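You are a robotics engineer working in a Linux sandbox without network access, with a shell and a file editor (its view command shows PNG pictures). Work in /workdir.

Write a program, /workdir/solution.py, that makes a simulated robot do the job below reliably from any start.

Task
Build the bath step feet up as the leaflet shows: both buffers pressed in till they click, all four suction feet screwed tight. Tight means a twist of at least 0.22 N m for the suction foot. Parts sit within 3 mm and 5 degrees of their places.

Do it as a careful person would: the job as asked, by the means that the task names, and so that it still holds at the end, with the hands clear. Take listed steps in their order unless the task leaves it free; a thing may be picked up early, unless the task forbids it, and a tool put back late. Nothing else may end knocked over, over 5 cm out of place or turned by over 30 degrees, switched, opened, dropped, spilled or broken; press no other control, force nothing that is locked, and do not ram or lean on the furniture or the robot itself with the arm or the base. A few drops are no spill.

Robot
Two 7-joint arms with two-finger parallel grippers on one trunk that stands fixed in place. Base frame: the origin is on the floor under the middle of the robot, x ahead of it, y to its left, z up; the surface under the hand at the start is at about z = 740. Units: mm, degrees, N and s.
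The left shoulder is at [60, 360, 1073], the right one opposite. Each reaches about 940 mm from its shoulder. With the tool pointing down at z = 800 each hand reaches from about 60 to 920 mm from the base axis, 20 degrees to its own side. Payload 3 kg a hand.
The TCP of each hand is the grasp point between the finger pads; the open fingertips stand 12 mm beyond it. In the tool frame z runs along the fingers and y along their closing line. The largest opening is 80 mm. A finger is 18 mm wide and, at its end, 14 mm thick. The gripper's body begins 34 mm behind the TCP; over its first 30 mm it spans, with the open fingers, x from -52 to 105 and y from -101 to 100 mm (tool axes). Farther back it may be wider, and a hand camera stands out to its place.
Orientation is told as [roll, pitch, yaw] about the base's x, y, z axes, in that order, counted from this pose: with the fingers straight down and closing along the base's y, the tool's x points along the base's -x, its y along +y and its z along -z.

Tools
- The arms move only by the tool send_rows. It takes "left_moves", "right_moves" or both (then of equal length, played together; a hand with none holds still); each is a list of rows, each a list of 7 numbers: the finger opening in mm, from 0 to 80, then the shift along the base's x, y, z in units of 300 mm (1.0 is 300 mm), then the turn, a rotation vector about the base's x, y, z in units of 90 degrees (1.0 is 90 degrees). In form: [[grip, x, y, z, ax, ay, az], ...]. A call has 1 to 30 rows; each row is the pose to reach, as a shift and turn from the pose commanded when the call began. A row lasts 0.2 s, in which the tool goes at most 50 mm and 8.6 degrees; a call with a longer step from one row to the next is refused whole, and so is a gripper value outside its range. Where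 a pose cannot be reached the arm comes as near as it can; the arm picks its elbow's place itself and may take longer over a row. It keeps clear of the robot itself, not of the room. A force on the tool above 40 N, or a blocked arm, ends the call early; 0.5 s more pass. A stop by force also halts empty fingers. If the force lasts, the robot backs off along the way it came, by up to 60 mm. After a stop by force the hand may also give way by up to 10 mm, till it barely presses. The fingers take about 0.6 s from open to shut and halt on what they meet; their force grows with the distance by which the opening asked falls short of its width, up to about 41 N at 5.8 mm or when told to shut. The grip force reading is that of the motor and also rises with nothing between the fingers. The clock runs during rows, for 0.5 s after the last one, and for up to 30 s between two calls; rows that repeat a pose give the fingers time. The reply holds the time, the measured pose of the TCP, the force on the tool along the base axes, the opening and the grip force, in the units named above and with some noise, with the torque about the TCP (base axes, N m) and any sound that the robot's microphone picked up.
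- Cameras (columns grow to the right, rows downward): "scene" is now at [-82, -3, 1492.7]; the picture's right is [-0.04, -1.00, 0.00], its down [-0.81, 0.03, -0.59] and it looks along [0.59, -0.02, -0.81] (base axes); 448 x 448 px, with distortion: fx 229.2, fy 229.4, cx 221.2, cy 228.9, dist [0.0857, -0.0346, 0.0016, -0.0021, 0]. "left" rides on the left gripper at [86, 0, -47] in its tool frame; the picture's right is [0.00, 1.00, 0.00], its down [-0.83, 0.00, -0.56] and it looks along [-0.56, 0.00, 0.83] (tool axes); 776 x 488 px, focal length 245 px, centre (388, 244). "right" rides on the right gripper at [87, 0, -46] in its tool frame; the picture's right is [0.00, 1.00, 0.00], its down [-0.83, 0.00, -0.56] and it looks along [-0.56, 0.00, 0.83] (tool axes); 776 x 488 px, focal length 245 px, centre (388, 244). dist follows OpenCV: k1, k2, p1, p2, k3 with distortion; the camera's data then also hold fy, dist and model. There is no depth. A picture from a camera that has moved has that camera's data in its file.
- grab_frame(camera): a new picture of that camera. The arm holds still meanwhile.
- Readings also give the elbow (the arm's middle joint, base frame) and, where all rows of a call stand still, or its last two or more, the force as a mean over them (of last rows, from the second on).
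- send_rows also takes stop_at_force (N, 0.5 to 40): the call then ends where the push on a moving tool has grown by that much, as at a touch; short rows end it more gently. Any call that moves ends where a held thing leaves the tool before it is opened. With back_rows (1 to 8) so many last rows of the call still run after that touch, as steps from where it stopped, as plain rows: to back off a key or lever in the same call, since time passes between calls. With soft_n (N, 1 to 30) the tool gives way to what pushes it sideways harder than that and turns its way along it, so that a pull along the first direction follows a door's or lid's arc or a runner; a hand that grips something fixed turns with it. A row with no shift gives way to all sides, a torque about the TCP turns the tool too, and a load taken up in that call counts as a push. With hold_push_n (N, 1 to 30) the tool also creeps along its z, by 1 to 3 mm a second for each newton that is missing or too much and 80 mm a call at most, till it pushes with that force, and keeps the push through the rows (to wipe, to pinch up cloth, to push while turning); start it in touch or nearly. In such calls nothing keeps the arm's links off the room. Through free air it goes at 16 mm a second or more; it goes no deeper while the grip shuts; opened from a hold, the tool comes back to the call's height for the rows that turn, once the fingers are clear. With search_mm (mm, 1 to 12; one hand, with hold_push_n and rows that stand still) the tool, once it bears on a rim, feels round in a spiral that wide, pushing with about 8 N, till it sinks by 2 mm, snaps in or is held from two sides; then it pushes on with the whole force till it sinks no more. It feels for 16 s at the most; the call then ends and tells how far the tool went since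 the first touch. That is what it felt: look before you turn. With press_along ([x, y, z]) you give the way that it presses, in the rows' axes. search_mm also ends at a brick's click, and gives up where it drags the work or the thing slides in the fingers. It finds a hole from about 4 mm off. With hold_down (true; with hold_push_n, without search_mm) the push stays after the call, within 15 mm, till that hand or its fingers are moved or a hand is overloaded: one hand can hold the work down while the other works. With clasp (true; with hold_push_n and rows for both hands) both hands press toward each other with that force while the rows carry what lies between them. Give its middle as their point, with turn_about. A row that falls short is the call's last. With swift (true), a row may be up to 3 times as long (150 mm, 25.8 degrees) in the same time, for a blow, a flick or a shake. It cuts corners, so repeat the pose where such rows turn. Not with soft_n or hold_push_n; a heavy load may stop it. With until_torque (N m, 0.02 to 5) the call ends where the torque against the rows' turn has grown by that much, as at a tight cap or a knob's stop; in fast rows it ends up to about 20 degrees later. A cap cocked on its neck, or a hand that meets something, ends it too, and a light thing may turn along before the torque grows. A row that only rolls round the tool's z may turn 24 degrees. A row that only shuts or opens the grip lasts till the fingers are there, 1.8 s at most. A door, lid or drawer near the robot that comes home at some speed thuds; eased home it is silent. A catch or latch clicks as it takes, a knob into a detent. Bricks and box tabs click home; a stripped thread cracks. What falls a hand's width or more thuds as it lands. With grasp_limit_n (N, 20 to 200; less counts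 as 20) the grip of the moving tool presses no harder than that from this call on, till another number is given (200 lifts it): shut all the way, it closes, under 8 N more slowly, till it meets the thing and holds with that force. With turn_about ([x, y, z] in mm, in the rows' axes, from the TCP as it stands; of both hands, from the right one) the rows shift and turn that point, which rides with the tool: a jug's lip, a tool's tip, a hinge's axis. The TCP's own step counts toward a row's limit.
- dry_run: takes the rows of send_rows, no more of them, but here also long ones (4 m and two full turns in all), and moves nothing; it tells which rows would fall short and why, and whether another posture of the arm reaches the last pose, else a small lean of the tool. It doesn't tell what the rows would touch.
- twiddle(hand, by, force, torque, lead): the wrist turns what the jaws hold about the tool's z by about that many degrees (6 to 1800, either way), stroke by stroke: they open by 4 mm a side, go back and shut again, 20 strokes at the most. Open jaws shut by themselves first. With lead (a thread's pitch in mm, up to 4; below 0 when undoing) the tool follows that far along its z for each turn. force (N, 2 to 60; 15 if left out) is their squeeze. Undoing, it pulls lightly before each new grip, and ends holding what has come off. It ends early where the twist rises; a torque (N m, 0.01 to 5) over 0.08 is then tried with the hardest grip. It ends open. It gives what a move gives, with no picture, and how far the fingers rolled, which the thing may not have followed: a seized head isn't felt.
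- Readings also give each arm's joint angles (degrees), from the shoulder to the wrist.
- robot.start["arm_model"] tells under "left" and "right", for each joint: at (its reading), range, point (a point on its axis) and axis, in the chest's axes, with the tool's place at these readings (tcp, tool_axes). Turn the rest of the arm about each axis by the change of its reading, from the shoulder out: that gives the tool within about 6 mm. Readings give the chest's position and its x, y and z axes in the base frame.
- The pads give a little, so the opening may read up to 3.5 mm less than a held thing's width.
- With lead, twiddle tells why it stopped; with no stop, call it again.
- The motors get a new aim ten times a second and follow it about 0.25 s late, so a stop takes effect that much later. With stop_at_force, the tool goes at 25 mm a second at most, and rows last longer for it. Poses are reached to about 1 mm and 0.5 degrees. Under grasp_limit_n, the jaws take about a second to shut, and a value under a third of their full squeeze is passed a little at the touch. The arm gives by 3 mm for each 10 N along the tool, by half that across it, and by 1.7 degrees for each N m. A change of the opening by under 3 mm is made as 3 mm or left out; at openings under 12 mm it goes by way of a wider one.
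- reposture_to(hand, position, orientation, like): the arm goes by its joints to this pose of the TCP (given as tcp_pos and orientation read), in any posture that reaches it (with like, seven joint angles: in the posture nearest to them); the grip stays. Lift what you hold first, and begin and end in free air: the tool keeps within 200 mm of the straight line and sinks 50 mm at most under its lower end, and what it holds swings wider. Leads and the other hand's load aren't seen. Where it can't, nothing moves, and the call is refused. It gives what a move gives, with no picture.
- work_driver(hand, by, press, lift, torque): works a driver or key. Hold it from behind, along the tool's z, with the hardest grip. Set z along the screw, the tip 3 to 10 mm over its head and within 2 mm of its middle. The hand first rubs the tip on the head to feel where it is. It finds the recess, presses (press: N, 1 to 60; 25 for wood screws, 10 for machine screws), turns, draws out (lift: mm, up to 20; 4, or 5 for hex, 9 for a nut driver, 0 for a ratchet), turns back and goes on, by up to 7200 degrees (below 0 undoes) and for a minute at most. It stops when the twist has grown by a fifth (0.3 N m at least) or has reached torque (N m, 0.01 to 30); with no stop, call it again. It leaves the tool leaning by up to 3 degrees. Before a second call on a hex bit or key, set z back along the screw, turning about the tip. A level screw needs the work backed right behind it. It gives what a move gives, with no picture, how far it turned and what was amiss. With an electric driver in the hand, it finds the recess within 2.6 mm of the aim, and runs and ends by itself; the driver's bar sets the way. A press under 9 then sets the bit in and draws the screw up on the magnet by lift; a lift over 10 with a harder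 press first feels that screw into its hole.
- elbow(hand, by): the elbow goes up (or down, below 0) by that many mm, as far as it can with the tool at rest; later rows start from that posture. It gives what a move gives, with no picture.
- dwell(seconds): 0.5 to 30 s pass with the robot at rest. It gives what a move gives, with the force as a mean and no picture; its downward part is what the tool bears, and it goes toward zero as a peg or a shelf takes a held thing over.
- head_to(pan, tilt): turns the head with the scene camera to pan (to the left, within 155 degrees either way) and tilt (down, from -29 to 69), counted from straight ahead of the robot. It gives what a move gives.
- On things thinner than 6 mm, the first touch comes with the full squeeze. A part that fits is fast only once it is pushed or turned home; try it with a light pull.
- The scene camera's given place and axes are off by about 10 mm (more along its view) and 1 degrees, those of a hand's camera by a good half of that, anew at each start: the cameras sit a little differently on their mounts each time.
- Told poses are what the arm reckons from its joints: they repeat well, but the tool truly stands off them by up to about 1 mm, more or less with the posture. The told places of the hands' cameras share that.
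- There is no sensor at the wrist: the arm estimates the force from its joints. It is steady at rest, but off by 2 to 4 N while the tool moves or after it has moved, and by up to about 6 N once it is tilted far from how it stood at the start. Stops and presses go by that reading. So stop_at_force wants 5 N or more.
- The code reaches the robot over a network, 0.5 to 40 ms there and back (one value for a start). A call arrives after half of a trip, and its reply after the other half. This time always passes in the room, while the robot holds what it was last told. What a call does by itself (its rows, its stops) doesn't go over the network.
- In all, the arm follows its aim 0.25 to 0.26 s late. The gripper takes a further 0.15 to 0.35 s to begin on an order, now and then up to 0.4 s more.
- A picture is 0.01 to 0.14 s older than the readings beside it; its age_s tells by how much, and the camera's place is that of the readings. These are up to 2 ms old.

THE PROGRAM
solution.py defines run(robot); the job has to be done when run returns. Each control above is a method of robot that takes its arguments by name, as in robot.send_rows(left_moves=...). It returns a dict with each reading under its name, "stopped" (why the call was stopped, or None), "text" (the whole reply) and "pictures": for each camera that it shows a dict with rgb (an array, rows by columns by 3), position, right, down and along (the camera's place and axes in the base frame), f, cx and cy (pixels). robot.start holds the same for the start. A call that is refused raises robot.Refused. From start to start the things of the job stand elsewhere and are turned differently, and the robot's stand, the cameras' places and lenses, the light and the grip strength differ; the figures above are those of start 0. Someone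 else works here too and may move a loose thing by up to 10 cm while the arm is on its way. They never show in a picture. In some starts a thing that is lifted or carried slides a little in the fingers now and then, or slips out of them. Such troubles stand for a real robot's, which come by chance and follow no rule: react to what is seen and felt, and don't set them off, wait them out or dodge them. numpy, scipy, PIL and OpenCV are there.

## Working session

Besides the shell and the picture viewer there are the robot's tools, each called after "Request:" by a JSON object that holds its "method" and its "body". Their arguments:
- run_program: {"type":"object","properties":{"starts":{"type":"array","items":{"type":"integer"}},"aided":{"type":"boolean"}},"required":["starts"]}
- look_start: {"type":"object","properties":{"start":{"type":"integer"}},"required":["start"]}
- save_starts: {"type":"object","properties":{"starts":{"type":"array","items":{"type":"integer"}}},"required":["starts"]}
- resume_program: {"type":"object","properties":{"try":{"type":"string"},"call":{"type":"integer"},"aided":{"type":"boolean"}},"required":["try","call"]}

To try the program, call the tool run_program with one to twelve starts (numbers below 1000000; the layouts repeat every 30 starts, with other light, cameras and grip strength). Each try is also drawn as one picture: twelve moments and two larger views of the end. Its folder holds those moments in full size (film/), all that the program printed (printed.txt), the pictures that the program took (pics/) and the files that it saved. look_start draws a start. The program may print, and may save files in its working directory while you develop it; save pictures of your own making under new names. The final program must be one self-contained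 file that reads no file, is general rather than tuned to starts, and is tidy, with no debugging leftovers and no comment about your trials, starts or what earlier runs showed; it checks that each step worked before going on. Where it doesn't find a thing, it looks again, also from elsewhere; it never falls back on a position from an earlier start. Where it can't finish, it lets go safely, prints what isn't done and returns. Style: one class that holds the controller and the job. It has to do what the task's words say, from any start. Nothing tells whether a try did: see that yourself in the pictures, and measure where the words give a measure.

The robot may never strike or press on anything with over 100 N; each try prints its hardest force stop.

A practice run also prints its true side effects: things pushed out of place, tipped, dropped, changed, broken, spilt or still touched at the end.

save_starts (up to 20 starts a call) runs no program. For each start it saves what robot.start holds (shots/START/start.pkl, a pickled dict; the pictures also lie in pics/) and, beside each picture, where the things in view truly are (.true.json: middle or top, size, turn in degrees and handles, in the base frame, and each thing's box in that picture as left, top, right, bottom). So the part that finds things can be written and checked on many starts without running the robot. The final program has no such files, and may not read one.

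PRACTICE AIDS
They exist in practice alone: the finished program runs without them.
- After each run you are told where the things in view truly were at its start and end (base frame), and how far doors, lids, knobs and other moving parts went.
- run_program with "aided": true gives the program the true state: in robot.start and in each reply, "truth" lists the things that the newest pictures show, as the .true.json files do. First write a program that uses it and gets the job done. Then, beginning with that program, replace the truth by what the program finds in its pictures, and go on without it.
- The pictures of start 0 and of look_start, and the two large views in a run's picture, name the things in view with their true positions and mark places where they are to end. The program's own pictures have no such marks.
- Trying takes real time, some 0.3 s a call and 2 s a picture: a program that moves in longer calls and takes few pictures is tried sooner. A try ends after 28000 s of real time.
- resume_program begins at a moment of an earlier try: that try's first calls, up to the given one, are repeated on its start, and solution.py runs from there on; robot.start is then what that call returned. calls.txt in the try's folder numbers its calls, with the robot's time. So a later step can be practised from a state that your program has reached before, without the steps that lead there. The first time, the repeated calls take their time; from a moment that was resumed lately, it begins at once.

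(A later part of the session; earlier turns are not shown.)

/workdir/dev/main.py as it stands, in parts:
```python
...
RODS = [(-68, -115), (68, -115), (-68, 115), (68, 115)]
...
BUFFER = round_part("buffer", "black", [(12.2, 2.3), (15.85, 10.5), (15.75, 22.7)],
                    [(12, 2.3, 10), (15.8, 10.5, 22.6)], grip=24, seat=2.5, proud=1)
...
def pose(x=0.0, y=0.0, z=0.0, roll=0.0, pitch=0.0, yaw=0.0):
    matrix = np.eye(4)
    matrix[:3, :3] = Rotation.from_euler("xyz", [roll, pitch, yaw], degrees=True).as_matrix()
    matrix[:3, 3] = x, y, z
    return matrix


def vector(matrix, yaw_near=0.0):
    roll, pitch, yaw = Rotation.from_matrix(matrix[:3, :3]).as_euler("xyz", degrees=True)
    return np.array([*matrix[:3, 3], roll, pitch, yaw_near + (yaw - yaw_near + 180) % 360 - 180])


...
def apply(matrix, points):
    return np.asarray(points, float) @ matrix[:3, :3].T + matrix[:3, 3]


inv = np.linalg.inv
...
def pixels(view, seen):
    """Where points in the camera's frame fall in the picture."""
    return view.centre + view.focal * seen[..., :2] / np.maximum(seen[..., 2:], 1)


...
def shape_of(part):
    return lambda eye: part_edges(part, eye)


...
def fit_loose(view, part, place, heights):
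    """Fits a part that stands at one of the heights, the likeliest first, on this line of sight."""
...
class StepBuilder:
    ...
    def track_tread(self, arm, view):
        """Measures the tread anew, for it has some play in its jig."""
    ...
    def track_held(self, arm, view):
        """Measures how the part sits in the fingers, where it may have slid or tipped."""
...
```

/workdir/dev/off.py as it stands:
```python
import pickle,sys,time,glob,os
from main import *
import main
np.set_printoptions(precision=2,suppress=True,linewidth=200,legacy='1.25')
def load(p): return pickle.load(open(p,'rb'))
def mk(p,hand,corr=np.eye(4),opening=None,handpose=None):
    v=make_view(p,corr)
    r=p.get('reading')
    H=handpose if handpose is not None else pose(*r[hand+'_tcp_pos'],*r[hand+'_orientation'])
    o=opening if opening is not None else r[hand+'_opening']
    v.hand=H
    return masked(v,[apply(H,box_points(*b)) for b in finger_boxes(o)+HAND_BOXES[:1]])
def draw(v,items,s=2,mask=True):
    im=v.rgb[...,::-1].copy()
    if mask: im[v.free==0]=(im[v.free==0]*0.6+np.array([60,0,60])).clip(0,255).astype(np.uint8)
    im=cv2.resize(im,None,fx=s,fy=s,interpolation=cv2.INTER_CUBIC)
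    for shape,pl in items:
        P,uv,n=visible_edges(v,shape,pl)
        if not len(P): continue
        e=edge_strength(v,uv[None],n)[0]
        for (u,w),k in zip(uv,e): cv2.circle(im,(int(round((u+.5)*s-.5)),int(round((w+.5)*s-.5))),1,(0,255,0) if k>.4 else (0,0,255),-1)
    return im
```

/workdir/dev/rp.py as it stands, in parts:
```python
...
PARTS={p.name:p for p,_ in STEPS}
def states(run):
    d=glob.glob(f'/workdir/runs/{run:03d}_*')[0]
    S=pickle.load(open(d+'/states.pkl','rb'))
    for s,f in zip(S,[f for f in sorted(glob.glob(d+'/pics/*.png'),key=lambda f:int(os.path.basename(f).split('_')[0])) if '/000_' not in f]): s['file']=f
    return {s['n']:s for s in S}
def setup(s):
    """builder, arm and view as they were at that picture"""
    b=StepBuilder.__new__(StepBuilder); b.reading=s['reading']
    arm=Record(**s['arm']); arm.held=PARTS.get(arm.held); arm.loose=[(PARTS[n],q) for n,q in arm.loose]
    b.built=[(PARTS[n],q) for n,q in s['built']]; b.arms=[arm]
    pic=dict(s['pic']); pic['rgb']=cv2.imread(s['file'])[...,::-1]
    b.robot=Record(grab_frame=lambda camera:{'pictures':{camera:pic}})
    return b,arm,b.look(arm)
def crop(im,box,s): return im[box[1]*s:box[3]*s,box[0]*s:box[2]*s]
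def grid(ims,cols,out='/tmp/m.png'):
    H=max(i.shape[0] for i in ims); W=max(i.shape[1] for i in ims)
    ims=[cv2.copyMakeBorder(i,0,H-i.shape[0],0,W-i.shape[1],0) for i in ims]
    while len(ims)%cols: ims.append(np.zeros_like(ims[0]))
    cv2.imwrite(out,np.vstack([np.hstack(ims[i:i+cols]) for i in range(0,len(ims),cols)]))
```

```bash
cd /workdir/runs; for d in 019*; do echo $d $(stat -c '%y' $d/pics | cut -c12-19) $(stat -c '%y' $d/printed.txt | cut -c12-19) $(tail -1 $d/calls.txt | cut -c1-40); grep -E "Trying|While|left the tool|passed its limit|Stopped|jiggle" $d/printed.txt | cut -c1-130 | awk '{k=$0; if ($0 ~ /jiggle/) {j++; if (j>3) next}; c[k]++; if (c[k]<3) print "    " $0}'; done
```

```text
019_start0 14:03:14 14:06:24 572 1091.7 s send_rows
    Trying again: the buffer is no longer where it was.
      #214 t324.8 jiggle<sink l [630.0 -33.8 852.1] [-0.2 27.4 -90.3] F[0.6 3.2 1.0] T[0.21 0.06 0.07] o27.3
      #216 t331.9 jiggle<sink l [629.5 -33.7 844.5] [0.2 27.4 -90.0] F[1.1 2.3 -3.0] T[0.14 0.11 0.29] o27.3
      #218 t339.0 jiggle<sink l [630.2 -34.0 837.4] [-0.1 27.4 -90.3] F[-1.4 2.3 -1.3] T[0.09 0.1 0.08] o27.3
    Trying again: the long brace does not go on.
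    Trying again: the long brace does not go on.
    Stopped: the long brace could not be put on. Not done: long brace, long brace, cross brace, cross brace, spacer, spacer, spacer, s
019_start1 12:32:06 12:32:20 131 181.1 s send_rows
    Trying again: the buffer is no longer where it was.
    Trying again: the buffer is no longer where it was.
    Stopped: the buffer could not be put on. Not done: buffer, leg tube, leg tube, leg tube, leg tube, long brace, long brace, cross b
019_start3 12:32:10 12:32:23 137 200.2 s send_rows
    Trying again: the buffer is no longer where it was.
    Trying again: the buffer is no longer where it was.
    Stopped: the buffer could not be put on. Not done: buffer, leg tube, leg tube, leg tube, leg tube, long brace, long brace, cross b
019_start4 13:33:26 13:33:33 544 824.1 s send_rows
      #99 t154.8 press<push_home l [494.6 -158.3 830.9] [-0.2 40.6 89.7] F[-3.2 1.5 3.3] T[-0.09 -0.09 0.19] o13.7 stopped in row 4 (l
      #160 t241.1 press<push_home l [496.0 71.1 831.0] [0.0 40.6 90.0] F[-4.8 2.5 5.0] T[-0.09 -0.18 0.19] o14.5 stopped in row 2 (lef
      #190 t282.6 press<push_home l [631.1 71.2 831.1] [0.1 40.3 89.9] F[-3.2 0.6 4.6] T[-0.15 -0.18 0.09] o14.3 stopped in row 3 (lef
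      #237 t349.5 travel<line_up r [645.8 -351.9 943.2] [-0.1 7.6 -0.1] F[-0.3 0.1 0.1] T[0.03 -0.12 -0.11] o0.0 heard: thud stopped i
    Trying again: the cross brace slipped out of the fingers.
      #407 t595.2 jiggle<sink r [492.3 69.9 898.5] [0.0 0.5 0.0] F[0.1 1.2 -0.6] T[0.02 -0.03 -0.1] o46.4
019_start5 13:46:00 13:46:08 585 907.6 s send_rows
      #257 t379.4 jiggle<sink r [559.0 -159.5 874.4] [-0.1 8.0 -0.3] F[-0.7 -4.0 1.2] T[0.25 -0.13 0.21] o27.4
      #259 t387.4 jiggle<sink r [559.1 -159.5 855.1] [-0.1 8.3 -0.4] F[1.9 -4.0 0.4] T[0.09 -0.04 0.22] o27.4
      #261 t394.3 jiggle<sink r [559.3 -159.5 848.8] [-0.2 8.0 -0.6] F[1.1 -4.2 2.6] T[0.05 -0.02 0.19] o27.4
    Trying again: the cross brace does not go on.
    Trying again: the spacer is no longer where it was.
019_start6 13:30:19 13:30:26 532 817.5 s send_rows
      #40 t80.1 jiggle<sink r [559.9 -89.5 784.1] [0.2 0.9 0.1] F[0.1 -2.7 0.9] T[0.28 0.07 0.1] o30.1
      #132 t209.9 press<push_home l [631.9 -158.8 831.0] [-0.1 40.7 90.1] F[-2.8 1.9 1.6] T[-0.61 0.06 -0.17] o15.1 stopped in row 3 (
      #191 t293.5 press<push_home l [631.7 71.3 831.1] [-0.3 40.3 89.8] F[-0.9 1.2 0.5] T[-0.5 0.28 -0.24] o15.1 stopped in row 4 (lef
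019_start7 13:33:12 13:33:19 582 880.4 s send_rows
    Trying again: the buffer is no longer where it was.
    Trying again: the buffer is no longer where it was.
      #109 t163.9 jiggle<sink r [561.2 0.2 784.7] [-0.1 1.4 -15.0] F[0.1 -1.9 -0.9] T[-0.06 0.11 0.06] o30.1
      #180 t267.0 press<push_home l [630.6 -158.1 831.2] [-0.5 40.7 90.1] F[-0.1 1.5 5.1] T[0.07 0.2 0.11] o14.4 stopped in row 2 (lef
      #239 t348.2 press<push_home l [629.2 70.4 831.2] [-0.4 40.2 89.9] F[-1.2 0.9 5.4] T[-0.02 0.27 0.28] o14.8 stopped in row 3 (lef
      #257 t375.9 jiggle<sink l [629.2 -31.8 862.5] [0.0 27.4 -90.2] F[1.4 -0.9 -2.0] T[0.01 -0.04 -0.08] o27.5
019_start8 12:43:15 12:43:21 260 393.1 s send_rows
      #63 t112.7 jiggle<sink r [561.2 1.0 786.2] [0.1 1.0 -15.8] F[0.5 -1.7 -0.2] T[-0.05 -0.11 -0.09] o29.8
      #159 t253.4 press<push_home l [493.5 69.7 831.1] [0.1 40.4 90.2] F[-1.7 -1.3 3.3] T[0.09 0.08 0.24] o14.2 stopped in row 4 (left
      #171 t268.8 travel<line_up l [482.8 156.3 940.1] [-0.1 -0.2 -29.2] F[-2.0 -0.4 -0.3] T[-0.03 -0.24 0.0] o0.0 stopped in row 5 (l
    Trying again: the leg tube slipped out of the fingers.
    Trying again: the leg tube is no longer where it was.
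    Trying again: the leg tube is no longer where it was.
    Stopped: the leg tube could not be put on. Not done: leg tube, long brace, long brace, cross brace, cross brace, spacer, spacer, s
```

```bash
cd /workdir/runs; cat > /workdir/dev/lg.sh <<'EOF'
# lg.sh dir from to
f=$(ls /workdir/runs/$1/log.txt /workdir/runs/$1/printed.txt 2>/dev/null | head -1)
sed 's/array//g; s/  */ /g; s/, /,/g; s/ cpu.*//; s/stopped in row [0-9]* ([a-z]* hand)://' $f | awk -v a=$2 -v b=$3 '/^ #/{n=substr($1,2)+0; p=(n>=a&&n<=b)} p{print}' | cut -c1-${4:-170}
EOF
sh /workdir/dev/lg.sh 019_start0 204 232; grep -h "over_seat" 019*/printed.txt | sed 's/ cpu.*//; s/\* over_seat//' | sort | awk -F"'" '{a[$2]=a[$2] $3} END{for(k in a) print k, a[k]}' | sed 's/, /,/g'
```

```text
 #204 t305.5 take<place l [583.2 286.0 805.2] [0.1 27.5 0.3] F[-1.8 1.8 2.6] T[-0.11 -0.27 0.17] o45.8
 #205 t307.4 feel_down<take l [583.0 285.9 770.4] [0.1 27.5 0.3] F[-1.2 1.2 1.2] T[-0.05 -0.2 0.26] o45.8
 #206 t309.1 take<place l [583.0 286.1 770.7] [0.1 27.5 0.3] F[-1.2 1.2 1.2] T[-0.05 -0.17 0.24] o27.3
 #207 PIC 47 take<place
* confirm ('long brace',([595.17,285.14,762.29,-0. ,-0.24,0.32]),([0.81]),'TRUE [595.0,286.0,766.0] yaw0.0 tilt0')
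* take ('long brace',([ 14.35,0. ,-1.89,0. ,-27.78,0. ]))
 #208 t313.6 travel<line_up l [629.5 -35.3 894.5] [-0.1 27.5 -89.5] F[0.0 1.5 0.6] T[0.01 -0.04 -0.02] o27.3
 #209 PIC 48 line_up<put_on
* track_held ('long brace',([ 14.68,-0.95,-2.28,-0.03,-27.41,0.09]),([0.74,0.72]),([629.66,-47.99,889.37]),'TRUE [629.0,-47.0,890.0] yaw-89.0 tilt0')
* track_tread (([561.58,-47.02,752.06,0. ,0. ,0.04]),([0.62,0.62]))
 #210 t314.7 creep_to<put_on l [629.4 -34.1 889.0] [-0.2 27.5 -89.9] F[0.7 0.8 -0.2] T[0.06 0.01 0.01] o27.3
 #211 t315.5 creep_to<put_on l [629.5 -34.6 883.8] [0.4 27.5 -89.7] F[0.8 1.1 -0.5] T[0.04 -0.01 0.03] o27.3
 #212 t316.2 creep_to<put_on l [629.6 -34.6 880.8] [-0.2 27.5 -90.4] F[1.4 1.0 0.7] T[-0.09 0.05 0.07] o27.3
 #213 t319.1 feel_down<sink l [630.2 -33.7 855.0] [-0.1 27.9 -90.1] F[0.9 0.7 0.3] T[0.02 0.14 0.16] o27.3  touch
 #214 t324.8 jiggle<sink l [630.0 -33.8 852.1] [-0.2 27.4 -90.3] F[0.6 3.2 1.0] T[0.21 0.06 0.07] o27.3
 #215 t326.1 feel_down<sink l [630.1 -33.6 847.6] [-0.2 27.5 -90.2] F[1.4 -0.2 0.7] T[0.3 0.03 0.26] o27.3  touch
 #216 t331.9 jiggle<sink l [629.5 -33.7 844.5] [0.2 27.4 -90.0] F[1.1 2.3 -3.0] T[0.14 0.11 0.29] o27.3
 #217 t333.2 feel_down<sink l [629.5 -33.4 840.5] [0.2 27.4 -90.3] F[0.7 0.5 -1.6] T[0.19 -0.01 0.16] o27.3  touch
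 #218 t339.0 jiggle<sink l [630.2 -34.0 837.4] [-0.1 27.4 -90.3] F[-1.4 2.3 -1.3] T[0.09 0.1 0.08] o27.3
 #219 t340.1 travel<line_up l [630.4 -35.9 894.6] [-0.1 27.4 -90.3] F[-0.1 0.9 -1.9] T[0.06 0.05 -0.13] o27.3
 #220 PIC 49 line_up<put_on
* track_held ('long brace',([ 14.91,-0.97,-3.76,-0.01,-22.54,0.12]),([0.27,0.69]),([630.6 ,-48.3 ,888.26]),'TRUE [630.0,-48.0,889.0] yaw-90.0 tilt5')
* track_tread (([562.85,-44.95,752.4 ,0. ,0. ,-0.54]),([0.5 ,0.51]))
 #221 t341.5 travel<line_up l [630.7 -34.0 895.7] [-0.3 22.3 -90.4] F[1.2 0.4 -1.5] T[0.0 0.17 0.06] o27.3
 #222 PIC 50 line_up<put_on
* track_held ('long brace',([ 14.82,-0.97,-3.39,0.04,-22.74,0.12]),([0.69,0.69]),([630.66,-47.36,890.66]),'TRUE [630.0,-46.0,891.0] yaw-90.0 tilt0')
* track_tread (([562.89,-45.3 ,752.35,0. ,0. ,-0.54]),([0.51,0.51]))
 #223 t342.7 creep_to<put_on l [630.9 -33.2 889.3] [-0.3 22.8 -90.4] F[1.6 0.8 -0.4] T[-0.05 0.19 0.11] o27.3
 #224 t343.4 creep_to<put_on l [631.0 -33.2 884.5] [-0.2 22.8 -90.9] F[0.4 1.2 -0.3] T[-0.02 0.05 0.06] o27.3
 #225 t344.2 creep_to<put_on l [631.4 -32.8 883.2] [-0.2 22.6 -90.9] F[-0.5 1.4 5.3] T[-0.04 0.07 0.02] o27.3
 #226 t345.3 feel_down<sink l [632.2 -32.7 883.4] [0.0 22.7 -90.8] F[0.8 1.3 -0.2] T[-0.05 0.09 0.0] o27.3  touch
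 #227 t351.1 jiggle<sink l [631.7 -32.9 883.4] [0.2 22.6 -90.6] F[1.4 0.4 4.6] T[0.03 0.18 -0.11] o27.3
 #228 t352.3 feel_down<sink l [631.6 -32.9 883.2] [0.3 22.6 -90.5] F[-0.2 1.4 0.0] T[-0.04 0.1 -0.09] o27.3  touch
 #229 t358.1 jiggle<sink l [632.2 -33.4 883.2] [0.0 22.5 -90.7] F[0.0 1.7 5.7] T[-0.05 0.04 -0.22] o27.3
 #230 t359.2 feel_down<sink l [632.2 -33.4 883.2] [0.0 22.5 -90.7] F[0.2 1.6 -0.1] T[-0.1 0.03 -0.01] o27.3  touch
 #231 t365.0 jiggle<sink l [632.0 -32.6 883.5] [0.1 22.4 -90.6] F[0.5 0.7 2.8] T[0.16 0.12 -0.08] o27.3
 #232 t365.9 travel<line_up l [631.2 -32.4 895.0] [0.0 22.9 -90.5] F[1.1 0.6 -2.1] T[0.1 0.16 0.01] o27.3
 
spacer ,-0.1,0.62),-0.1,0.63),-0.2,0.61),-0.2,0.65),-0.3,0.65),-0.4,0.61),-0.5,0.64),-0.5,0.64),-0.9,0.65),-1.0,0.61),-1.2,0.66),-1.3,0.65),-1.4,0.66),0.2,0.57),0.4,0.63),1.2,0.61)
long brace ,-0.3,0.74),-0.5,0.7),-1.1,0.69),-1.1,0.71),-1.5,0.72),0.1,0.72),0.3,0.73),1.0,0.73)
cross brace ,-0.2,0.59),-0.3,0.56),-0.3,0.57),-0.8,0.6),-1.0,0.58),-1.1,0.61),-1.3,0.57),0.1,0.6)
buffer ,-0.0,0.62),-0.0,0.64),-0.2,0.65),-0.6,0.67),-0.7,0.65),-0.8,0.66),-0.8,0.69),-1.1,0.63),-1.2,0.65),-1.2,0.68),-1.4,0.67),-2.2,0.67),0.0,0.63),0.2,0.63)
leg tube ,-0.0,0.56),-0.2,0.56),-0.2,0.56),-0.4,0.55),-0.5,0.52),-0.5,0.53),-0.5,0.55),-0.7,0.55),-1.1,0.58),-1.2,0.5),-1.2,0.52),-1.4,0.5),-1.6,0.56),-1.8,0.51),-1.8,0.55),-2.1,0.53),-2.4,0.51),0.1,0.52),0.3,0.52),0.4,0.52),0.8,0.5),0.9,0.57),32.9,0.52)
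suction foot ,-0.2,0.54),-0.2,0.57),-0.4,0.55),-0.4,0.58),-0.5,0.59),-0.5,0.6),-0.6,0.58),-0.7,0.55),-0.7,0.62),-0.8,0.53),-0.8,0.61),-0.9,0.61),-1.0,0.54),-1.2,0.62),-1.2,0.65),-2.0,0.6)
```

```bash
cd /workdir/runs; sh /workdir/dev/lg.sh 019_start5 250 275; echo; sh /workdir/dev/lg.sh 019_start4 236 246 220; echo; sh /workdir/dev/lg.sh 019_start8 169 175 220
```

```text
 #250 PIC 59 take<place
* confirm ('cross brace',([ 649.7 ,-443.34,764.58,0. ,-0.07,-0.24]),([0.71]),'TRUE [650.0,-443.0,766.0] yaw0.0 tilt0')
* take ('cross brace',([ 2.03,0. ,-7.04,0. ,-8.07,0. ]))
 #251 t369.6 travel<line_up r [557.9 -160.3 895.6] [0.1 7.8 -0.4] F[-0.1 -0.4 1.6] T[0.01 0.0 0.0] o27.4
 #252 PIC 60 line_up<put_on
* track_held ('cross brace',([ 2.1 ,-0.21,-7.23,0. ,-8.17,0.12]),([0.65,0.65]),([ 558.85,-160.42,892.04]),'TRUE [559.0,-160.0,890.0] yaw0.0 tilt0')
* track_tread (([560.4 ,-42.96,754.03,0. ,0. ,-0.2 ]),([0.53,0.53]))
 #253 t370.9 creep_to<put_on r [558.3 -157.7 889.6] [0.1 7.8 -0.4] F[-0.3 -1.6 1.6] T[0.13 0.02 -0.03] o27.4
 #254 t371.8 creep_to<put_on r [559.6 -157.5 885.0] [0.1 8.3 -0.4] F[-0.1 -1.2 0.5] T[0.12 0.11 -0.1] o27.4
 #255 t372.5 creep_to<put_on r [558.7 -158.7 880.3] [0.1 8.3 -0.4] F[-0.2 0.1 1.8] T[-0.06 0.12 0.0] o27.4
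 #256 t373.7 feel_down<sink r [559.4 -158.5 877.7] [0.1 8.2 -0.4] F[-1.2 -0.1 2.1] T[-0.02 -0.05 -0.01] o27.4  touch
 #257 t379.4 jiggle<sink r [559.0 -159.5 874.4] [-0.1 8.0 -0.3] F[-0.7 -4.0 1.2] T[0.25 -0.13 0.21] o27.4
 #258 t381.6 feel_down<sink r [559.4 -159.5 857.9] [-0.2 8.3 -0.4] F[0.5 -4.0 2.5] T[0.07 0.1 0.1] o27.4  touch
 #259 t387.4 jiggle<sink r [559.1 -159.5 855.1] [-0.1 8.3 -0.4] F[1.9 -4.0 0.4] T[0.09 -0.04 0.22] o27.4
 #260 t388.6 feel_down<sink r [559.5 -159.5 851.2] [-0.1 8.3 -0.4] F[-0.1 -4.4 2.8] T[0.01 -0.04 0.11] o27.4  touch
 #261 t394.3 jiggle<sink r [559.3 -159.5 848.8] [-0.2 8.0 -0.6] F[1.1 -4.2 2.6] T[0.05 -0.02 0.19] o27.4
 #262 t395.4 travel<line_up r [558.1 -156.3 895.5] [0.3 7.9 -0.4] F[-0.5 -0.1 -2.6] T[0.07 0.03 -0.04] o27.4
 #263 PIC 61 line_up<put_on
* track_held ('cross brace',([ 1.86,-0.11,-7.12,0.2 ,-2.19,0.05]),([0.25,0.6 ]),([ 559.18,-156.29,891.66]),'TRUE [560.0,-156.0,890.0] yaw0.0 tilt6')
* track_tread (([560.16,-42.69,753.96,0. ,0. ,-0.3 ]),([0.53,0.53]))
 #264 t397.6 travel<line_up r [557.5 -157.0 895.9] [-0.1 1.9 -0.5] F[0.3 -1.1 0.1] T[0.15 0.16 0.13] o27.4
 #265 PIC 62 line_up<put_on
* track_held ('cross brace',([ 1.68,-0.18,-7.21,0.17,-2.27,0. ]),([0.62,0.62]),([ 558.89,-157.07,892.78]),'TRUE [560.0,-157.0,891.0] yaw0.0 tilt0')
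* track_tread (([559.97,-42.25,754.28,0. ,0. ,-0.46]),([0.55,0.55]))
 #266 t398.9 creep_to<put_on r [557.4 -155.9 889.7] [-0.1 1.9 -0.5] F[0.6 -0.5 0.6] T[0.22 0.12 0.15] o27.4
 #267 t399.8 creep_to<put_on r [556.7 -157.4 883.7] [-0.1 2.5 -0.5] F[0.7 -0.1 -0.5] T[0.12 0.27 0.09] o27.4
 #268 t400.5 creep_to<put_on r [558.0 -157.4 880.8] [-0.1 2.4 -0.5] F[1.3 -0.4 -0.8] T[0.12 0.37 0.04] o27.4
 #269 t401.7 feel_down<sink r [558.9 -157.0 877.0] [-0.1 2.2 -0.5] F[1.6 0.3 -1.5] T[0.01 0.39 0.03] o27.4  touch
 #270 t407.4 jiggle<sink r [558.9 -156.6 877.0] [-0.1 2.0 -0.4] F[1.7 0.1 2.0] T[-0.07 0.03 -0.04] o27.4
 #271 t408.5 feel_down<sink r [558.6 -156.8 877.0] [-0.1 2.0 -0.4] F[0.7 0.1 -0.4] T[-0.03 0.22 0.0] o27.4  touch
 #272 t414.2 jiggle<sink r [559.9 -157.8 877.1] [-0.1 2.2 -1.0] F[-0.2 -2.2 2.9] T[-0.13 0.0 -0.25] o27.4
 #273 t415.2 feel_down<sink r [558.8 -157.8 876.9] [-0.1 2.2 -1.0] F[0.7 -0.2 -0.9] T[0.0 0.18 -0.02] o27.4  touch
 #274 t421.0 jiggle<sink r [559.6 -157.7 876.8] [-0.1 2.1 -1.0] F[0.1 -3.1 3.6] T[-0.02 0.06 -0.16] o27.4
 #275 t421.9 travel<line_up r [556.7 -155.6 895.2] [-0.1 2.1 0.1] F[-0.4 0.4 -0.2] T[-0.02 -0.04 0.08] o27.4

 #236 PIC 54 take<place
* confirm ('cross brace',([ 650.56,-376.3 ,762.96,0. ,-0.36,0.06]),([0.64]),'TRUE [650.0,-377.0,766.0] yaw0.0 tilt0')
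* take ('cross brace',([ 1.6 ,0. ,-7.62,0. ,-7.96,0. ]))
 #237 t349.5 travel<line_up r [645.8 -351.9 943.2] [-0.1 7.6 -0.1] F[-0.3 0.1 0.1] T[0.03 -0.12 -0.11] o0.0 heard: thud  the held thing left the tool
* put_on FAILED []
Trying again: the cross brace slipped out of the fingers.
 #238 t350.7 let_go<place r [645.9 -352.2 943.1] [-0.1 7.6 -0.1] F[-0.1 -0.1 0.4] T[-0.07 -0.07 -0.04] o16.0
 #239 t351.4 rise<let_go r [645.9 -352.2 943.1] [-0.1 7.6 -0.1] F[-0.2 -0.1 0.4] T[-0.07 -0.08 -0.05] o16.0
 #240 t352.7 travel<survey r [530.2 -334.6 988.2] [0.2 0.2 -0.2] F[0.3 2.6 -1.5] T[-0.17 -0.01 -0.15] o79.6
 #241 PIC 55 survey<find
* survey cros(648,-379) cros(652,-443) suct(570,-250) suct(481,-420) suct(481,-335) suct(481,-250)
 #242 t355.3 travel<take r [648.0 -378.5 818.4] [-0.2 7.8 -0.4] F[0.7 1.4 -0.4] T[-0.1 0.15 -0.17] o46.4
 #243 PIC 56 take<place
* confirm ('cross brace',([ 645.98,-377.71,763.03,0. ,-0.26,-0.21]),([0.73,0.5 ,0.24]),'TRUE [646.0,-378.0,766.0] yaw0.0 tilt0')
 #244 t356.2 take<place r [645.7 -378.0 806.1] [-0.2 7.7 -0.4] F[0.1 -0.8 -0.4] T[0.25 0.06 -0.1] o46.4
 #245 t358.2 feel_down<take r [645.9 -377.5 771.7] [-0.2 7.7 -0.4] F[0.6 0.9 -1.7] T[0.05 0.01 -0.04] o46.4
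 #246 t359.4 take<place r [645.8 -377.5 771.6] [-0.2 7.7 -0.4] F[1.1 0.9 -2.0] T[0.02 0.04 -0.1] o27.1

 #169 t267.2 take<place l [478.5 158.5 798.5] [-0.2 0.1 -30.2] F[0.1 -1.0 0.6] T[0.11 0.07 0.07] o27.4
 #170 PIC 39 take<place
* confirm ('leg tube',([478.8 ,157.19,751.97,0. ,0. ,0. ]),([0.44]),'TRUE [479.0,159.0,777.0] yaw-90.0 tilt2')
* take ('leg tube',([ 0.31,0. ,-46.08,0. ,-0.04,0. ]))
 #171 t268.8 travel<line_up l [482.8 156.3 940.1] [-0.1 -0.2 -29.2] F[-2.0 -0.4 -0.3] T[-0.03 -0.24 0.0] o0.0  the held thing left the tool
* put_on FAILED []
Trying again: the leg tube slipped out of the fingers.
 #172 t269.9 let_go<place l [482.9 156.0 940.3] [-0.1 -0.2 -29.2] F[-1.5 -0.5 0.7] T[-0.02 -0.21 0.0] o16.0
 #173 t270.7 rise<let_go l [483.0 156.0 942.4] [-0.1 -0.2 -29.2] F[-0.1 -0.2 -0.3] T[-0.07 -0.07 0.0] o16.0
 #174 t272.2 travel<survey l [530.2 244.3 987.0] [0.1 0.1 -0.1] F[-2.1 -1.6 0.1] T[0.15 -0.17 -0.07] o79.7
 #175 PIC 40 survey<find
* survey long(594,286) long(594,352) spac(699,159) spac(630,159) spac(699,224) spac(629,224)
```

```bash
cd /workdir/dev && python - <<'EOF'
s=open('rp.py').read()
s=s.replace("def states(run):\n    d=glob.glob(f'/workdir/runs/{run:03d}_*')[0]","def states(run,start=None):\n    d=glob.glob(f'/workdir/runs/{run:03d}_'+('*' if start is None else f'start{start}'))[0]")
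s=s.replace("b.arms=[arm]","b.arms=[arm]; b.doubtful=[]")
open('rp.py','w').write(s)
EOF
cat > t10.py <<'EOF'
from rp import *
S=states(19,8)
b,arm,v=setup(S[175]); ims=[draw(v,[],1,False)]
b,arm,v=setup(S[253]); ims+=[draw(v,[],1,False)]
row=[]
for st,n in ((1,116),(3,122)):
    b,arm,v=setup(states(19,st)[n])
    pl=pose(*v.hand[:2,3],arm.tread[2,3]); pl,sup=fit_loose(v,BUFFER,pl,[pl[2,3]]); print(sup,vector(inv(v.hand)@pl))
    v.rgb=(255*(v.rgb/255.)**.6).astype(np.uint8)
    c=pixels(v,apply(inv(v.camera)@pl,[0,0,14])).astype(int)
    row.append(crop(draw(v,[(shape_of(BUFFER),pl)],4,False),(c[0]-95,c[1]-55,c[0]+95,c[1]+55),4))
grid(ims+row,2)
EOF
python t10.py
```

```text
0.23910178414166644 [  1.11   0.22 -24.06  -0.17   0.03  14.9 ]
0.22110397247282765 [ -0.7   -0.49 -23.59   0.23  -0.06  59.8 ]
```

View /tmp/m.png

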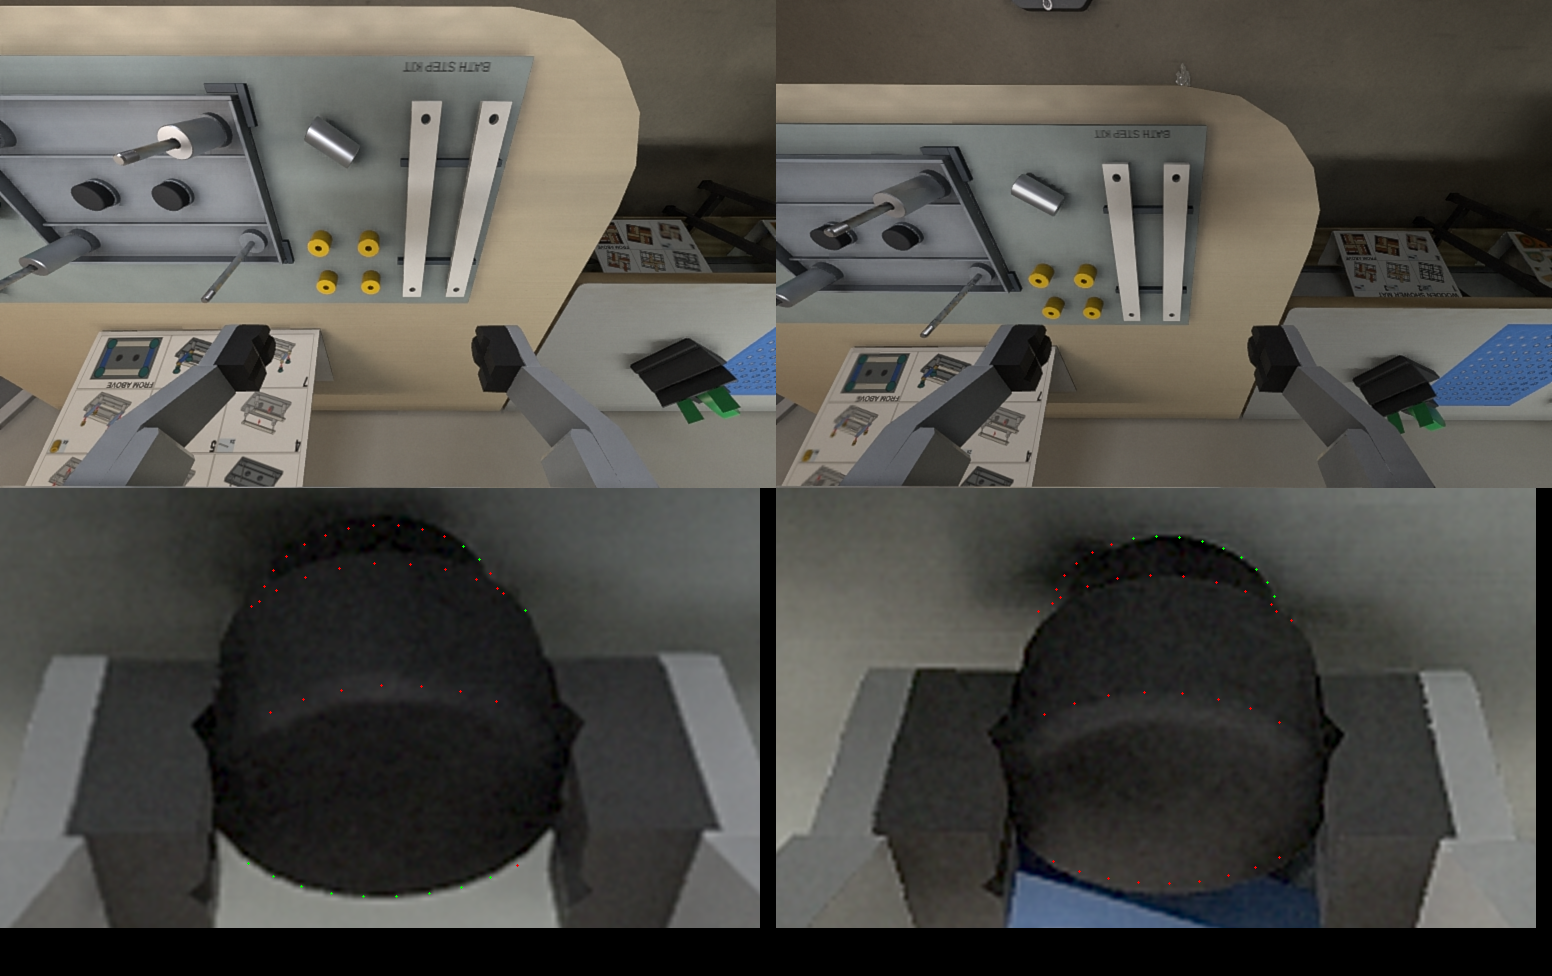

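```bash
cd /workdir/runs; grep -l "left the tool" 0*/printed.txt; grep -h -B2 -A2 "left the tool" 00*/printed.txt 01[0-4]*/printed.txt | cut -c1-220 | head -12
python - <<'EOF'
import re,glob,collections,numpy as np
D=collections.defaultdict(list)
for f in sorted(glob.glob('01[89]_*/printed.txt')):
    prev=''
    L=open(f).read().split('\n')
    for i,l in enumerate(L):
        m=re.match(r"\* (track_held|confirm) \('([a-z ]+)', array\(\[.*?\]\), array\(\[(.*?)\]\)",l)
        if m:
            k=m.group(1)+('2' if L[i+1].startswith('* take') else '')
            D[k,m.group(2)].append(max(map(float,m.group(3).split(','))))
        m=re.match(r"\* track_tread \(array\(\[.*?\]\), array\(\[(.*?)\]\)",l)
        if m: D['tread',''].append(max(map(float,m.group(1).split(','))))
for k,v in sorted(D.items()): print(k,len(v),np.round(np.percentile(v,[0,10,50,100]),2))
EOF
grep -h "calibrate_arm (" 019*/printed.txt | sed 's/array//g; s/  */ /g; s/, /,/g; s/ cpu.*//'
```

```text
010_start1/printed.txt
019_start4/printed.txt
019_start8/printed.txt
shut l0 left t 279.3 [594.7, 286.9, 767.3] [0.0, 0.0, 0.0] F [-0.5, 0.7, 1.8] T [0.01, -0.01, 0.11] open 27.1 38.7 
move left t 280.7 [594.4, 286.6, 903.9] [0.0, -0.2, 0.0] F [-1.2, -0.7, 2.1] T [0.11, 0.0, 0.07] open 0.0 30.8 STOP
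    ['stopped in row 4 (left hand): the held thing left the tool']
z876 left t 286.2 [628.2, -45.1, 875.7] [-0.1, 0.2, -90.1] F [0.2, 0.2, 1.7] T [-0.11, 0.1, 0.02] open 0.0 30.3 
z870 left t 287.5 [628.2, -45.1, 869.6] [-0.1, 0.2, -90.1] F [-0.5, 1.0, 0.5] T [-0.12, -0.03, 0.17] open 0.0 31.0 
('confirm', 'buffer') 36 [0.53 0.56 0.59 0.69]
('confirm', 'cross brace') 12 [0.7  0.72 0.74 0.77]
('confirm', 'leg tube') 28 [0.47 0.5  0.52 0.63]
('confirm', 'long brace') 18 [0.83 0.84 0.87 0.88]
('confirm', 'spacer') 20 [0.64 0.66 0.68 0.77]
('confirm', 'suction foot') 20 [0.51 0.53 0.56 0.61]
('confirm2', 'buffer') 16 [0.28 0.29 0.36 0.52]
('confirm2', 'cross brace') 12 [0.61 0.61 0.66 0.71]
('confirm2', 'leg tube') 28 [0.44 0.45 0.53 0.6 ]
('confirm2', 'long brace') 18 [0.72 0.74 0.81 0.85]
('confirm2', 'spacer') 20 [0.55 0.57 0.61 0.65]
('confirm2', 'suction foot') 20 [0.33 0.44 0.47 0.53]
('track_held', 'buffer') 17 [0.33 0.42 0.46 0.51]
('track_held', 'cross brace') 14 [0.55 0.59 0.62 0.66]
('track_held', 'leg tube') 27 [0.57 0.6  0.67 0.73]
('track_held', 'long brace') 39 [0.4  0.67 0.74 0.82]
('track_held', 'spacer') 20 [0.59 0.61 0.64 0.71]
('track_held', 'suction foot') 20 [0.41 0.46 0.55 0.64]
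('tread', '') 137 [0.4  0.52 0.57 0.71]
* calibrate_arm ('right',([-1.28,8.31,6.91,0.3 ,-0.1 ,-0.04]),([560.61,-45.62,753.2 ,0. ,0. ,-0.27]))
* calibrate_arm ('left',([ 5.3 ,4.98,1.89,0.81,0.31,-0.14]),([560.22,-45.8 ,752.2 ,0. ,0. ,0.19]))
* calibrate_arm ('right',([-3.73,4.38,6.39,0.44,0.13,0.48]),([559.43,-44.81,753.32,0. ,0. ,-0.02]))
* calibrate_arm ('left',([-1.81,-1.76,6.71,0.19,0.01,-0.61]),([560.42,-45.41,751.91,0. ,0. ,0.07]))
* calibrate_arm ('right',([ 1.8 ,-2.15,-1.99,0.75,0.07,-0.54]),([559.91,-44.68,753.26,0. ,0. ,0.19]))
* calibrate_arm ('left',([ -2.57,-3.52,-15.15,-0.03,0.19,-0.05]),([560.67,-43.93,752.26,0. ,0. ,0.01]))
* calibrate_arm ('right',([-2.23,-2.72,-7.3 ,-0.43,0.07,0.31]),([560.23,-44.6 ,753.33,0. ,0. ,0.03]))
* calibrate_arm ('left',([-0.23,5.41,3.98,-0.18,-0.53,-0.16]),([560.67,-44.38,752.38,0. ,0. ,-0.12]))
* calibrate_arm ('right',([ 0.96,-2.59,1.38,0.22,0.61,0.32]),([559.1 ,-45.43,753.99,0. ,0. ,-0.27]))
* calibrate_arm ('left',([-2.97,6.62,-6.19,0.3 ,0.39,-0.41]),([559.66,-43.76,751.81,0. ,0. ,-0.03]))
* calibrate_arm ('right',([-2.22,4.16,2.3 ,0.62,0.38,-0.62]),([560.06,-44.78,753.12,0. ,0. ,0.14]))
* calibrate_arm ('left',([ 7.19,3.44,-5.74,-0.3 ,0.49,-0.17]),([559.95,-43.66,751.67,0. ,0. ,0.02]))
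* calibrate_arm ('right',([-4.84,-1.98,1.11,-0.4 ,0.36,0.26]),([559.97,-44.94,753.97,0. ,0. ,-0.01]))
* calibrate_arm ('left',([ 1.72,-0.92,1.39,-0.41,-0.19,-0.16]),([559.48,-43.41,752.49,0. ,0. ,0.17]))
* calibrate_arm ('right',([ 0.8 ,2.65,-6.59,-0.81,0.42,0.35]),([559.56,-45.01,755.2 ,0. ,0. ,-0.57]))
* calibrate_arm ('left',([ 5.55,1.6 ,0.74,-0.24,0.16,-0.41]),([558.9 ,-46.05,751.97,0. ,0. ,0.3 ]))
```

```bash
cd /workdir/runs; python - <<'EOF'
import re,glob,numpy as np
# slides in the fingers: difference between take and the first track_held
for f in sorted(glob.glob('01[89]_*/printed.txt')):
    t=None; out=[]
    for l in open(f):
        m=re.match(r"\* (take|track_held) \('([a-z ]+)', array\(\[(.*?)\]\)",l)
        if not m: continue
        v=np.array(list(map(float,m.group(3).split(','))))
        if m.group(1)=='take': t=v
        elif t is not None:
            d=v-t; t=None
            if max(abs(d[0]),abs(d[2]),abs(d[4]))>1.6: out.append(f"{m.group(2)} {np.round(d[[0,1,2,3,4]],1)}")
    print(f[:10],out)
EOF
grep -h "passed its limit" -B3 019_start4/printed.txt | cut -c1-125 | head -9; sh /workdir/dev/lg.sh 019_start4 400 409; sh /workdir/dev/lg.sh 019_start6 33 41
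```

```text
018_start2 ['suction foot [-2.2 -0.4  0.7 -0.6 -0.4]']
019_start0 ['buffer [ 0.6 -0.2 -3.6  0.  -2.3]', 'long brace [ 1.7 -1.  -3.5  0.   2.5]']
019_start1 []
019_start3 []
019_start4 []
019_start5 []
019_start6 []
019_start7 ['cross brace [ 0.3 -0.  -2.5  0.   0.3]']
019_start8 []
  #96 t150.8 press<push_home l [493.3 -159.4 834.9] [-0.2 40.2 89.7] F[-3.4 1.0 8.6] T[0.05 -0.1 0.15] o13.9
  #97 t152.3 press<push_home l [493.1 -160.0 831.0] [-0.4 40.4 89.6] F[-4.7 1.5 18.3] T[0.07 -0.16 0.31] o13.9
  #98 t153.7 press<push_home l [493.3 -159.6 830.9] [-0.4 40.5 89.6] F[-7.5 3.5 29.0] T[0.06 -0.06 0.32] o13.9
  #99 t154.8 press<push_home l [494.6 -158.3 830.9] [-0.2 40.6 89.7] F[-3.2 1.5 3.3] T[-0.09 -0.09 0.19] o13.7 stopped in row
--
  #157 t237.3 press<push_home l [494.6 70.0 835.6] [-0.2 40.3 89.9] F[-2.5 -0.3 11.0] T[-0.13 -0.09 0.16] o14.3
  #158 t238.8 press<push_home l [494.8 70.0 831.1] [-0.2 40.4 89.9] F[-6.4 1.1 22.1] T[-0.28 -0.16 0.3] o13.9
  #159 t240.2 press<push_home l [494.9 71.0 830.6] [-0.2 40.5 89.9] F[-7.2 2.9 34.3] T[-0.27 -0.04 0.3] o13.9
  #160 t241.1 press<push_home l [496.0 71.1 831.0] [0.0 40.6 90.0] F[-4.8 2.5 5.0] T[-0.09 -0.18 0.19] o14.5 stopped in row 2
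 #400 PIC 92 take<place
* confirm ('suction foot',([ 570.38,-249.42,753.33,0. ,0. ,0. ]),([0.47]),'TRUE [570.0,-250.0,769.0] yaw-90.0 tilt0')
* take ('suction foot',([ 1.04,0. ,-32.92,0. ,-0.11,0. ]))
 #401 t585.4 travel<line_up r [492.5 70.6 920.4] [0.4 0.0 1.3] F[3.0 0.7 1.0] T[0.0 0.24 -0.17] o46.4
 #402 PIC 93 line_up<put_on
* track_held ('suction foot',([ 0.95,-0.06,-32.12,-0.14,-0.38,-0. ]),([0.5 ,0.51]),([493.19,70.7 ,905.02]),'TRUE [493.0,70.0,904.0] yaw-167.0 tilt0')
* track_tread (([561.03,-44.92,753.21,0. ,0. ,0.11]),([0.6,0.6]))
 #403 t586.6 creep_to<put_on r [491.9 70.1 913.4] [0.4 0.0 1.3] F[2.7 -0.1 0.2] T[-0.04 0.22 -0.13] o46.4
 #404 t587.4 creep_to<put_on r [492.8 70.0 908.0] [-0.1 0.6 -0.1] F[2.0 0.6 1.9] T[-0.03 0.27 -0.16] o46.4
 #405 t588.1 creep_to<put_on r [491.7 70.4 905.3] [-0.1 0.6 -0.1] F[3.5 1.1 1.2] T[0.01 0.27 -0.11] o46.4
 #406 t589.5 feel_down<sink r [491.6 70.2 901.2] [-0.1 0.6 -0.1] F[1.8 -0.1 2.5] T[0.15 0.18 -0.16] o46.4  touch
 #407 t595.2 jiggle<sink r [492.3 69.9 898.5] [0.0 0.5 0.0] F[0.1 1.2 -0.6] T[0.02 -0.03 -0.1] o46.4
 #408 t596.4 feel_down<sink r [492.4 70.0 892.7] [0.0 0.4 -0.1] F[0.6 0.1 3.3] T[0.02 -0.04 -0.06] o46.4
* put_on ('suction foot','over seat',3.2)
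 #409 t597.8 mount<run r [492.4 69.9 892.6] [0.0 0.4 0.0] F[1.5 0.9 0.5] T[-0.01 0.21 -0.26] o65.5
 #33 PIC 14 take<place
* confirm ('buffer',([ 669.8 ,-314.29,753.12,0. ,0. ,0. ]),([0.47]),'')
* take ('buffer',([ 0.74,0. ,-23.34,0. ,-0.29,0. ]))
 #34 t70.1 travel<line_up r [559.0 -90.2 806.0] [0.3 0.4 0.4] F[-0.1 -2.3 0.5] T[0.18 -0.17 0.15] o29.8
 #35 PIC 15 line_up<put_on
* track_held ('buffer',([ 0.63,0.1 ,-23.09,0. ,-1.15,0. ]),([0.46,0.48]),([559.5 ,-89.99,794.48]),'')
* track_tread (([559.89,-44.52,753.47,0. ,0. ,0.17]),([0.56,0.56]))
 #36 t71.2 creep_to<put_on r [559.1 -89.9 800.5] [0.3 1.3 0.1] F[1.1 -2.4 1.9] T[0.2 -0.09 0.09] o30.1
 #37 t72.1 creep_to<put_on r [560.1 -90.0 794.7] [-0.2 1.3 0.1] F[1.1 -3.2 2.5] T[0.19 -0.02 0.06] o30.1
 #38 t73.0 creep_to<put_on r [559.6 -88.8 791.1] [-0.2 0.8 0.1] F[1.2 -3.7 2.8] T[0.32 -0.03 0.09] o30.1
 #39 t74.4 feel_down<sink r [560.0 -89.0 786.4] [-0.2 0.8 0.1] F[1.5 -2.7 2.0] T[0.25 0.12 0.06] o30.1  touch
 #40 t80.1 jiggle<sink r [559.9 -89.5 784.1] [0.2 0.9 0.1] F[0.1 -2.7 0.9] T[0.28 0.07 0.1] o30.1
 #41 t81.5 feel_down<sink r [559.6 -89.2 779.9] [0.2 0.9 0.0] F[-0.4 -2.2 2.2] T[0.2 -0.03 0.07] o30.1  touch
* put_on ('buffer','over seat',1.1)
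```

```bash
cd /workdir/dev && cat > t11.py <<'EOF'
from rp import *
import collections
R=collections.defaultdict(list)
for run,st in [(18,2)]+[(19,k) for k in (4,5,6,7)]:
    S=states(run,st)
    for n,s in S.items():
        if not s['who'].startswith('line_up'): continue
        b,arm,v=setup(s)
        if len(b.built)<6: continue
        b.track_held(arm,v); T=b.track_tread(arm,v)
        held=apply(v.hand@arm.in_hand,[0,0,arm.held.height/2])
        tr=s['truth']; th=min([t for t in tr if t['name']==arm.held.name],key=lambda t:np.linalg.norm(np.array(t['centre'])-held))
        eh=held-th['centre']
        rods=apply(T,[(x,y,0) for x,y in RODS])[:,:2]
        er=[]
        for t in tr:
            c=np.array(t['centre'][:2]); d=rods-c; k=np.argmin(np.linalg.norm(d,axis=1))
            if t['name']=='leg tube' and np.linalg.norm(d[k])<6: er.append(d[k])
        if not er: continue
        e=np.mean(er,0)
        R[arm.held.name,len(b.built)].append(np.r_[e-eh[:2]])
        if arm.held.span: print(st,n,arm.held.name,len(b.built),'tread err',e,len(er),'held err',eh,'rel',e-eh[:2],'yaw',round(vector(T)[5],2))
for k,v in R.items(): print(k,np.mean(v,0),np.std(v,0))
EOF
python t11.py
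```

```text
2 250 long brace 6 tread err [0.91 0.39] 4 held err [ 2.04  0.86 -1.63] rel [-1.13 -0.47] yaw 0.34
2 266 long brace 7 tread err [1.5  1.42] 4 held err [ 1.45  0.87 -1.63] rel [0.05 0.54] yaw 0.39
2 283 cross brace 8 tread err [-0.27 -0.31] 4 held err [ 0.29 -0.28 -0.13] rel [-0.57 -0.03] yaw 0.17
2 299 cross brace 9 tread err [-0.97 -0.2 ] 4 held err [ 0.21 -1.04  0.63] rel [-1.18  0.84] yaw 0.17
4 203 long brace 6 tread err [0.11 1.  ] 4 held err [ 0.47  0.69 -0.81] rel [-0.36  0.31] yaw 0.03
4 220 long brace 7 tread err [ 0.87 -0.  ] 4 held err [ 0.86 -0.24 -1.21] rel [0.02 0.23] yaw -0.09
4 249 cross brace 8 tread err [-0.3   0.17] 4 held err [-0.14  0.07  0.79] rel [-0.16  0.09] yaw 0.11
4 266 cross brace 9 tread err [-0.42  0.11] 4 held err [0.52 0.   0.12] rel [-0.93  0.1 ] yaw 0.03
5 200 long brace 6 tread err [-1.2  1.2] 4 held err [-1.24  1.04 -1.56] rel [0.04 0.17] yaw -0.01
5 217 long brace 7 tread err [-1.15  0.95] 4 held err [-1.51  0.6   1.63] rel [0.36 0.35] yaw 0.03
5 235 cross brace 8 tread err [-1.57 -0.68] 4 held err [-0.5  -0.43  2.39] rel [-1.08 -0.25] yaw -0.17
5 252 cross brace 9 tread err [-0.85  2.04] 4 held err [-0.15 -0.42  2.04] rel [-0.7   2.46] yaw -0.2
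5 263 cross brace 9 tread err [-0.84  1.81] 4 held err [-0.82 -0.29  1.66] rel [-0.01  2.09] yaw -0.3
5 265 cross brace 9 tread err [-1.03  2.25] 4 held err [-1.11 -0.07  1.78] rel [0.07 2.32] yaw -0.46
5 276 cross brace 9 tread err [-0.92  1.74] 4 held err [-0.88 -0.84  1.94] rel [-0.05  2.58] yaw -0.45
5 299 cross brace 9 tread err [-0.89  2.11] 4 held err [-0.55 -0.81  2.44] rel [-0.34  2.93] yaw -0.37
6 204 long brace 6 tread err [-0.04  1.2 ] 4 held err [ 0.71  1.08 -0.77] rel [-0.75  0.11] yaw 0.01
6 221 long brace 7 tread err [0.65 1.33] 4 held err [ 1.01  1.02 -0.88] rel [-0.37  0.31] yaw 0.05
6 239 cross brace 8 tread err [0.4  0.42] 4 held err [-0.28  0.44  0.2 ] rel [ 0.68 -0.02] yaw 0.16
6 256 cross brace 9 tread err [-0.4   0.79] 4 held err [0.64 0.74 1.2 ] rel [-1.04  0.05] yaw 0.16
7 252 long brace 6 tread err [-0.86  0.58] 4 held err [-0.58  1.76  0.  ] rel [-0.28 -1.18] yaw -0.07
7 271 long brace 7 tread err [-0.22  1.14] 4 held err [0.38 1.31 0.21] rel [-0.6  -0.18] yaw 0.16
7 289 cross brace 8 tread err [0.28 0.06] 4 held err [0.82 0.62 0.93] rel [-0.55 -0.56] yaw 0.08
7 306 cross brace 9 tread err [ 0.22 -0.12] 4 held err [ 0.82 -0.44  1.61] rel [-0.6   0.32] yaw -0.0
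('long brace', 6) [-0.5  -0.21] [0.4  0.55]
('long brace', 7) [-0.11  0.25] [0.34 0.24]
('cross brace', 8) [-0.34 -0.15] [0.58 0.23]
('cross brace', 9) [-0.53  1.52] [0.45 1.11]
('spacer', 10) [-0.01 -0.14] [0.46 0.35]
('spacer', 11) [-0.44 -0.16] [0.48 0.36]
('spacer', 12) [-0.01 -0.05] [0.52 0.46]
('spacer', 13) [-0.34  0.09] [0.56 0.26]
('suction foot', 14) [-0.11  0.11] [0.41 0.47]
('suction foot', 15) [-0.38  0.1 ] [0.4  0.54]
('suction foot', 16) [-0.16  0.02] [0.53 0.5 ]
('suction foot', 17) [-0.56  0.1 ] [0.52 0.47]
```

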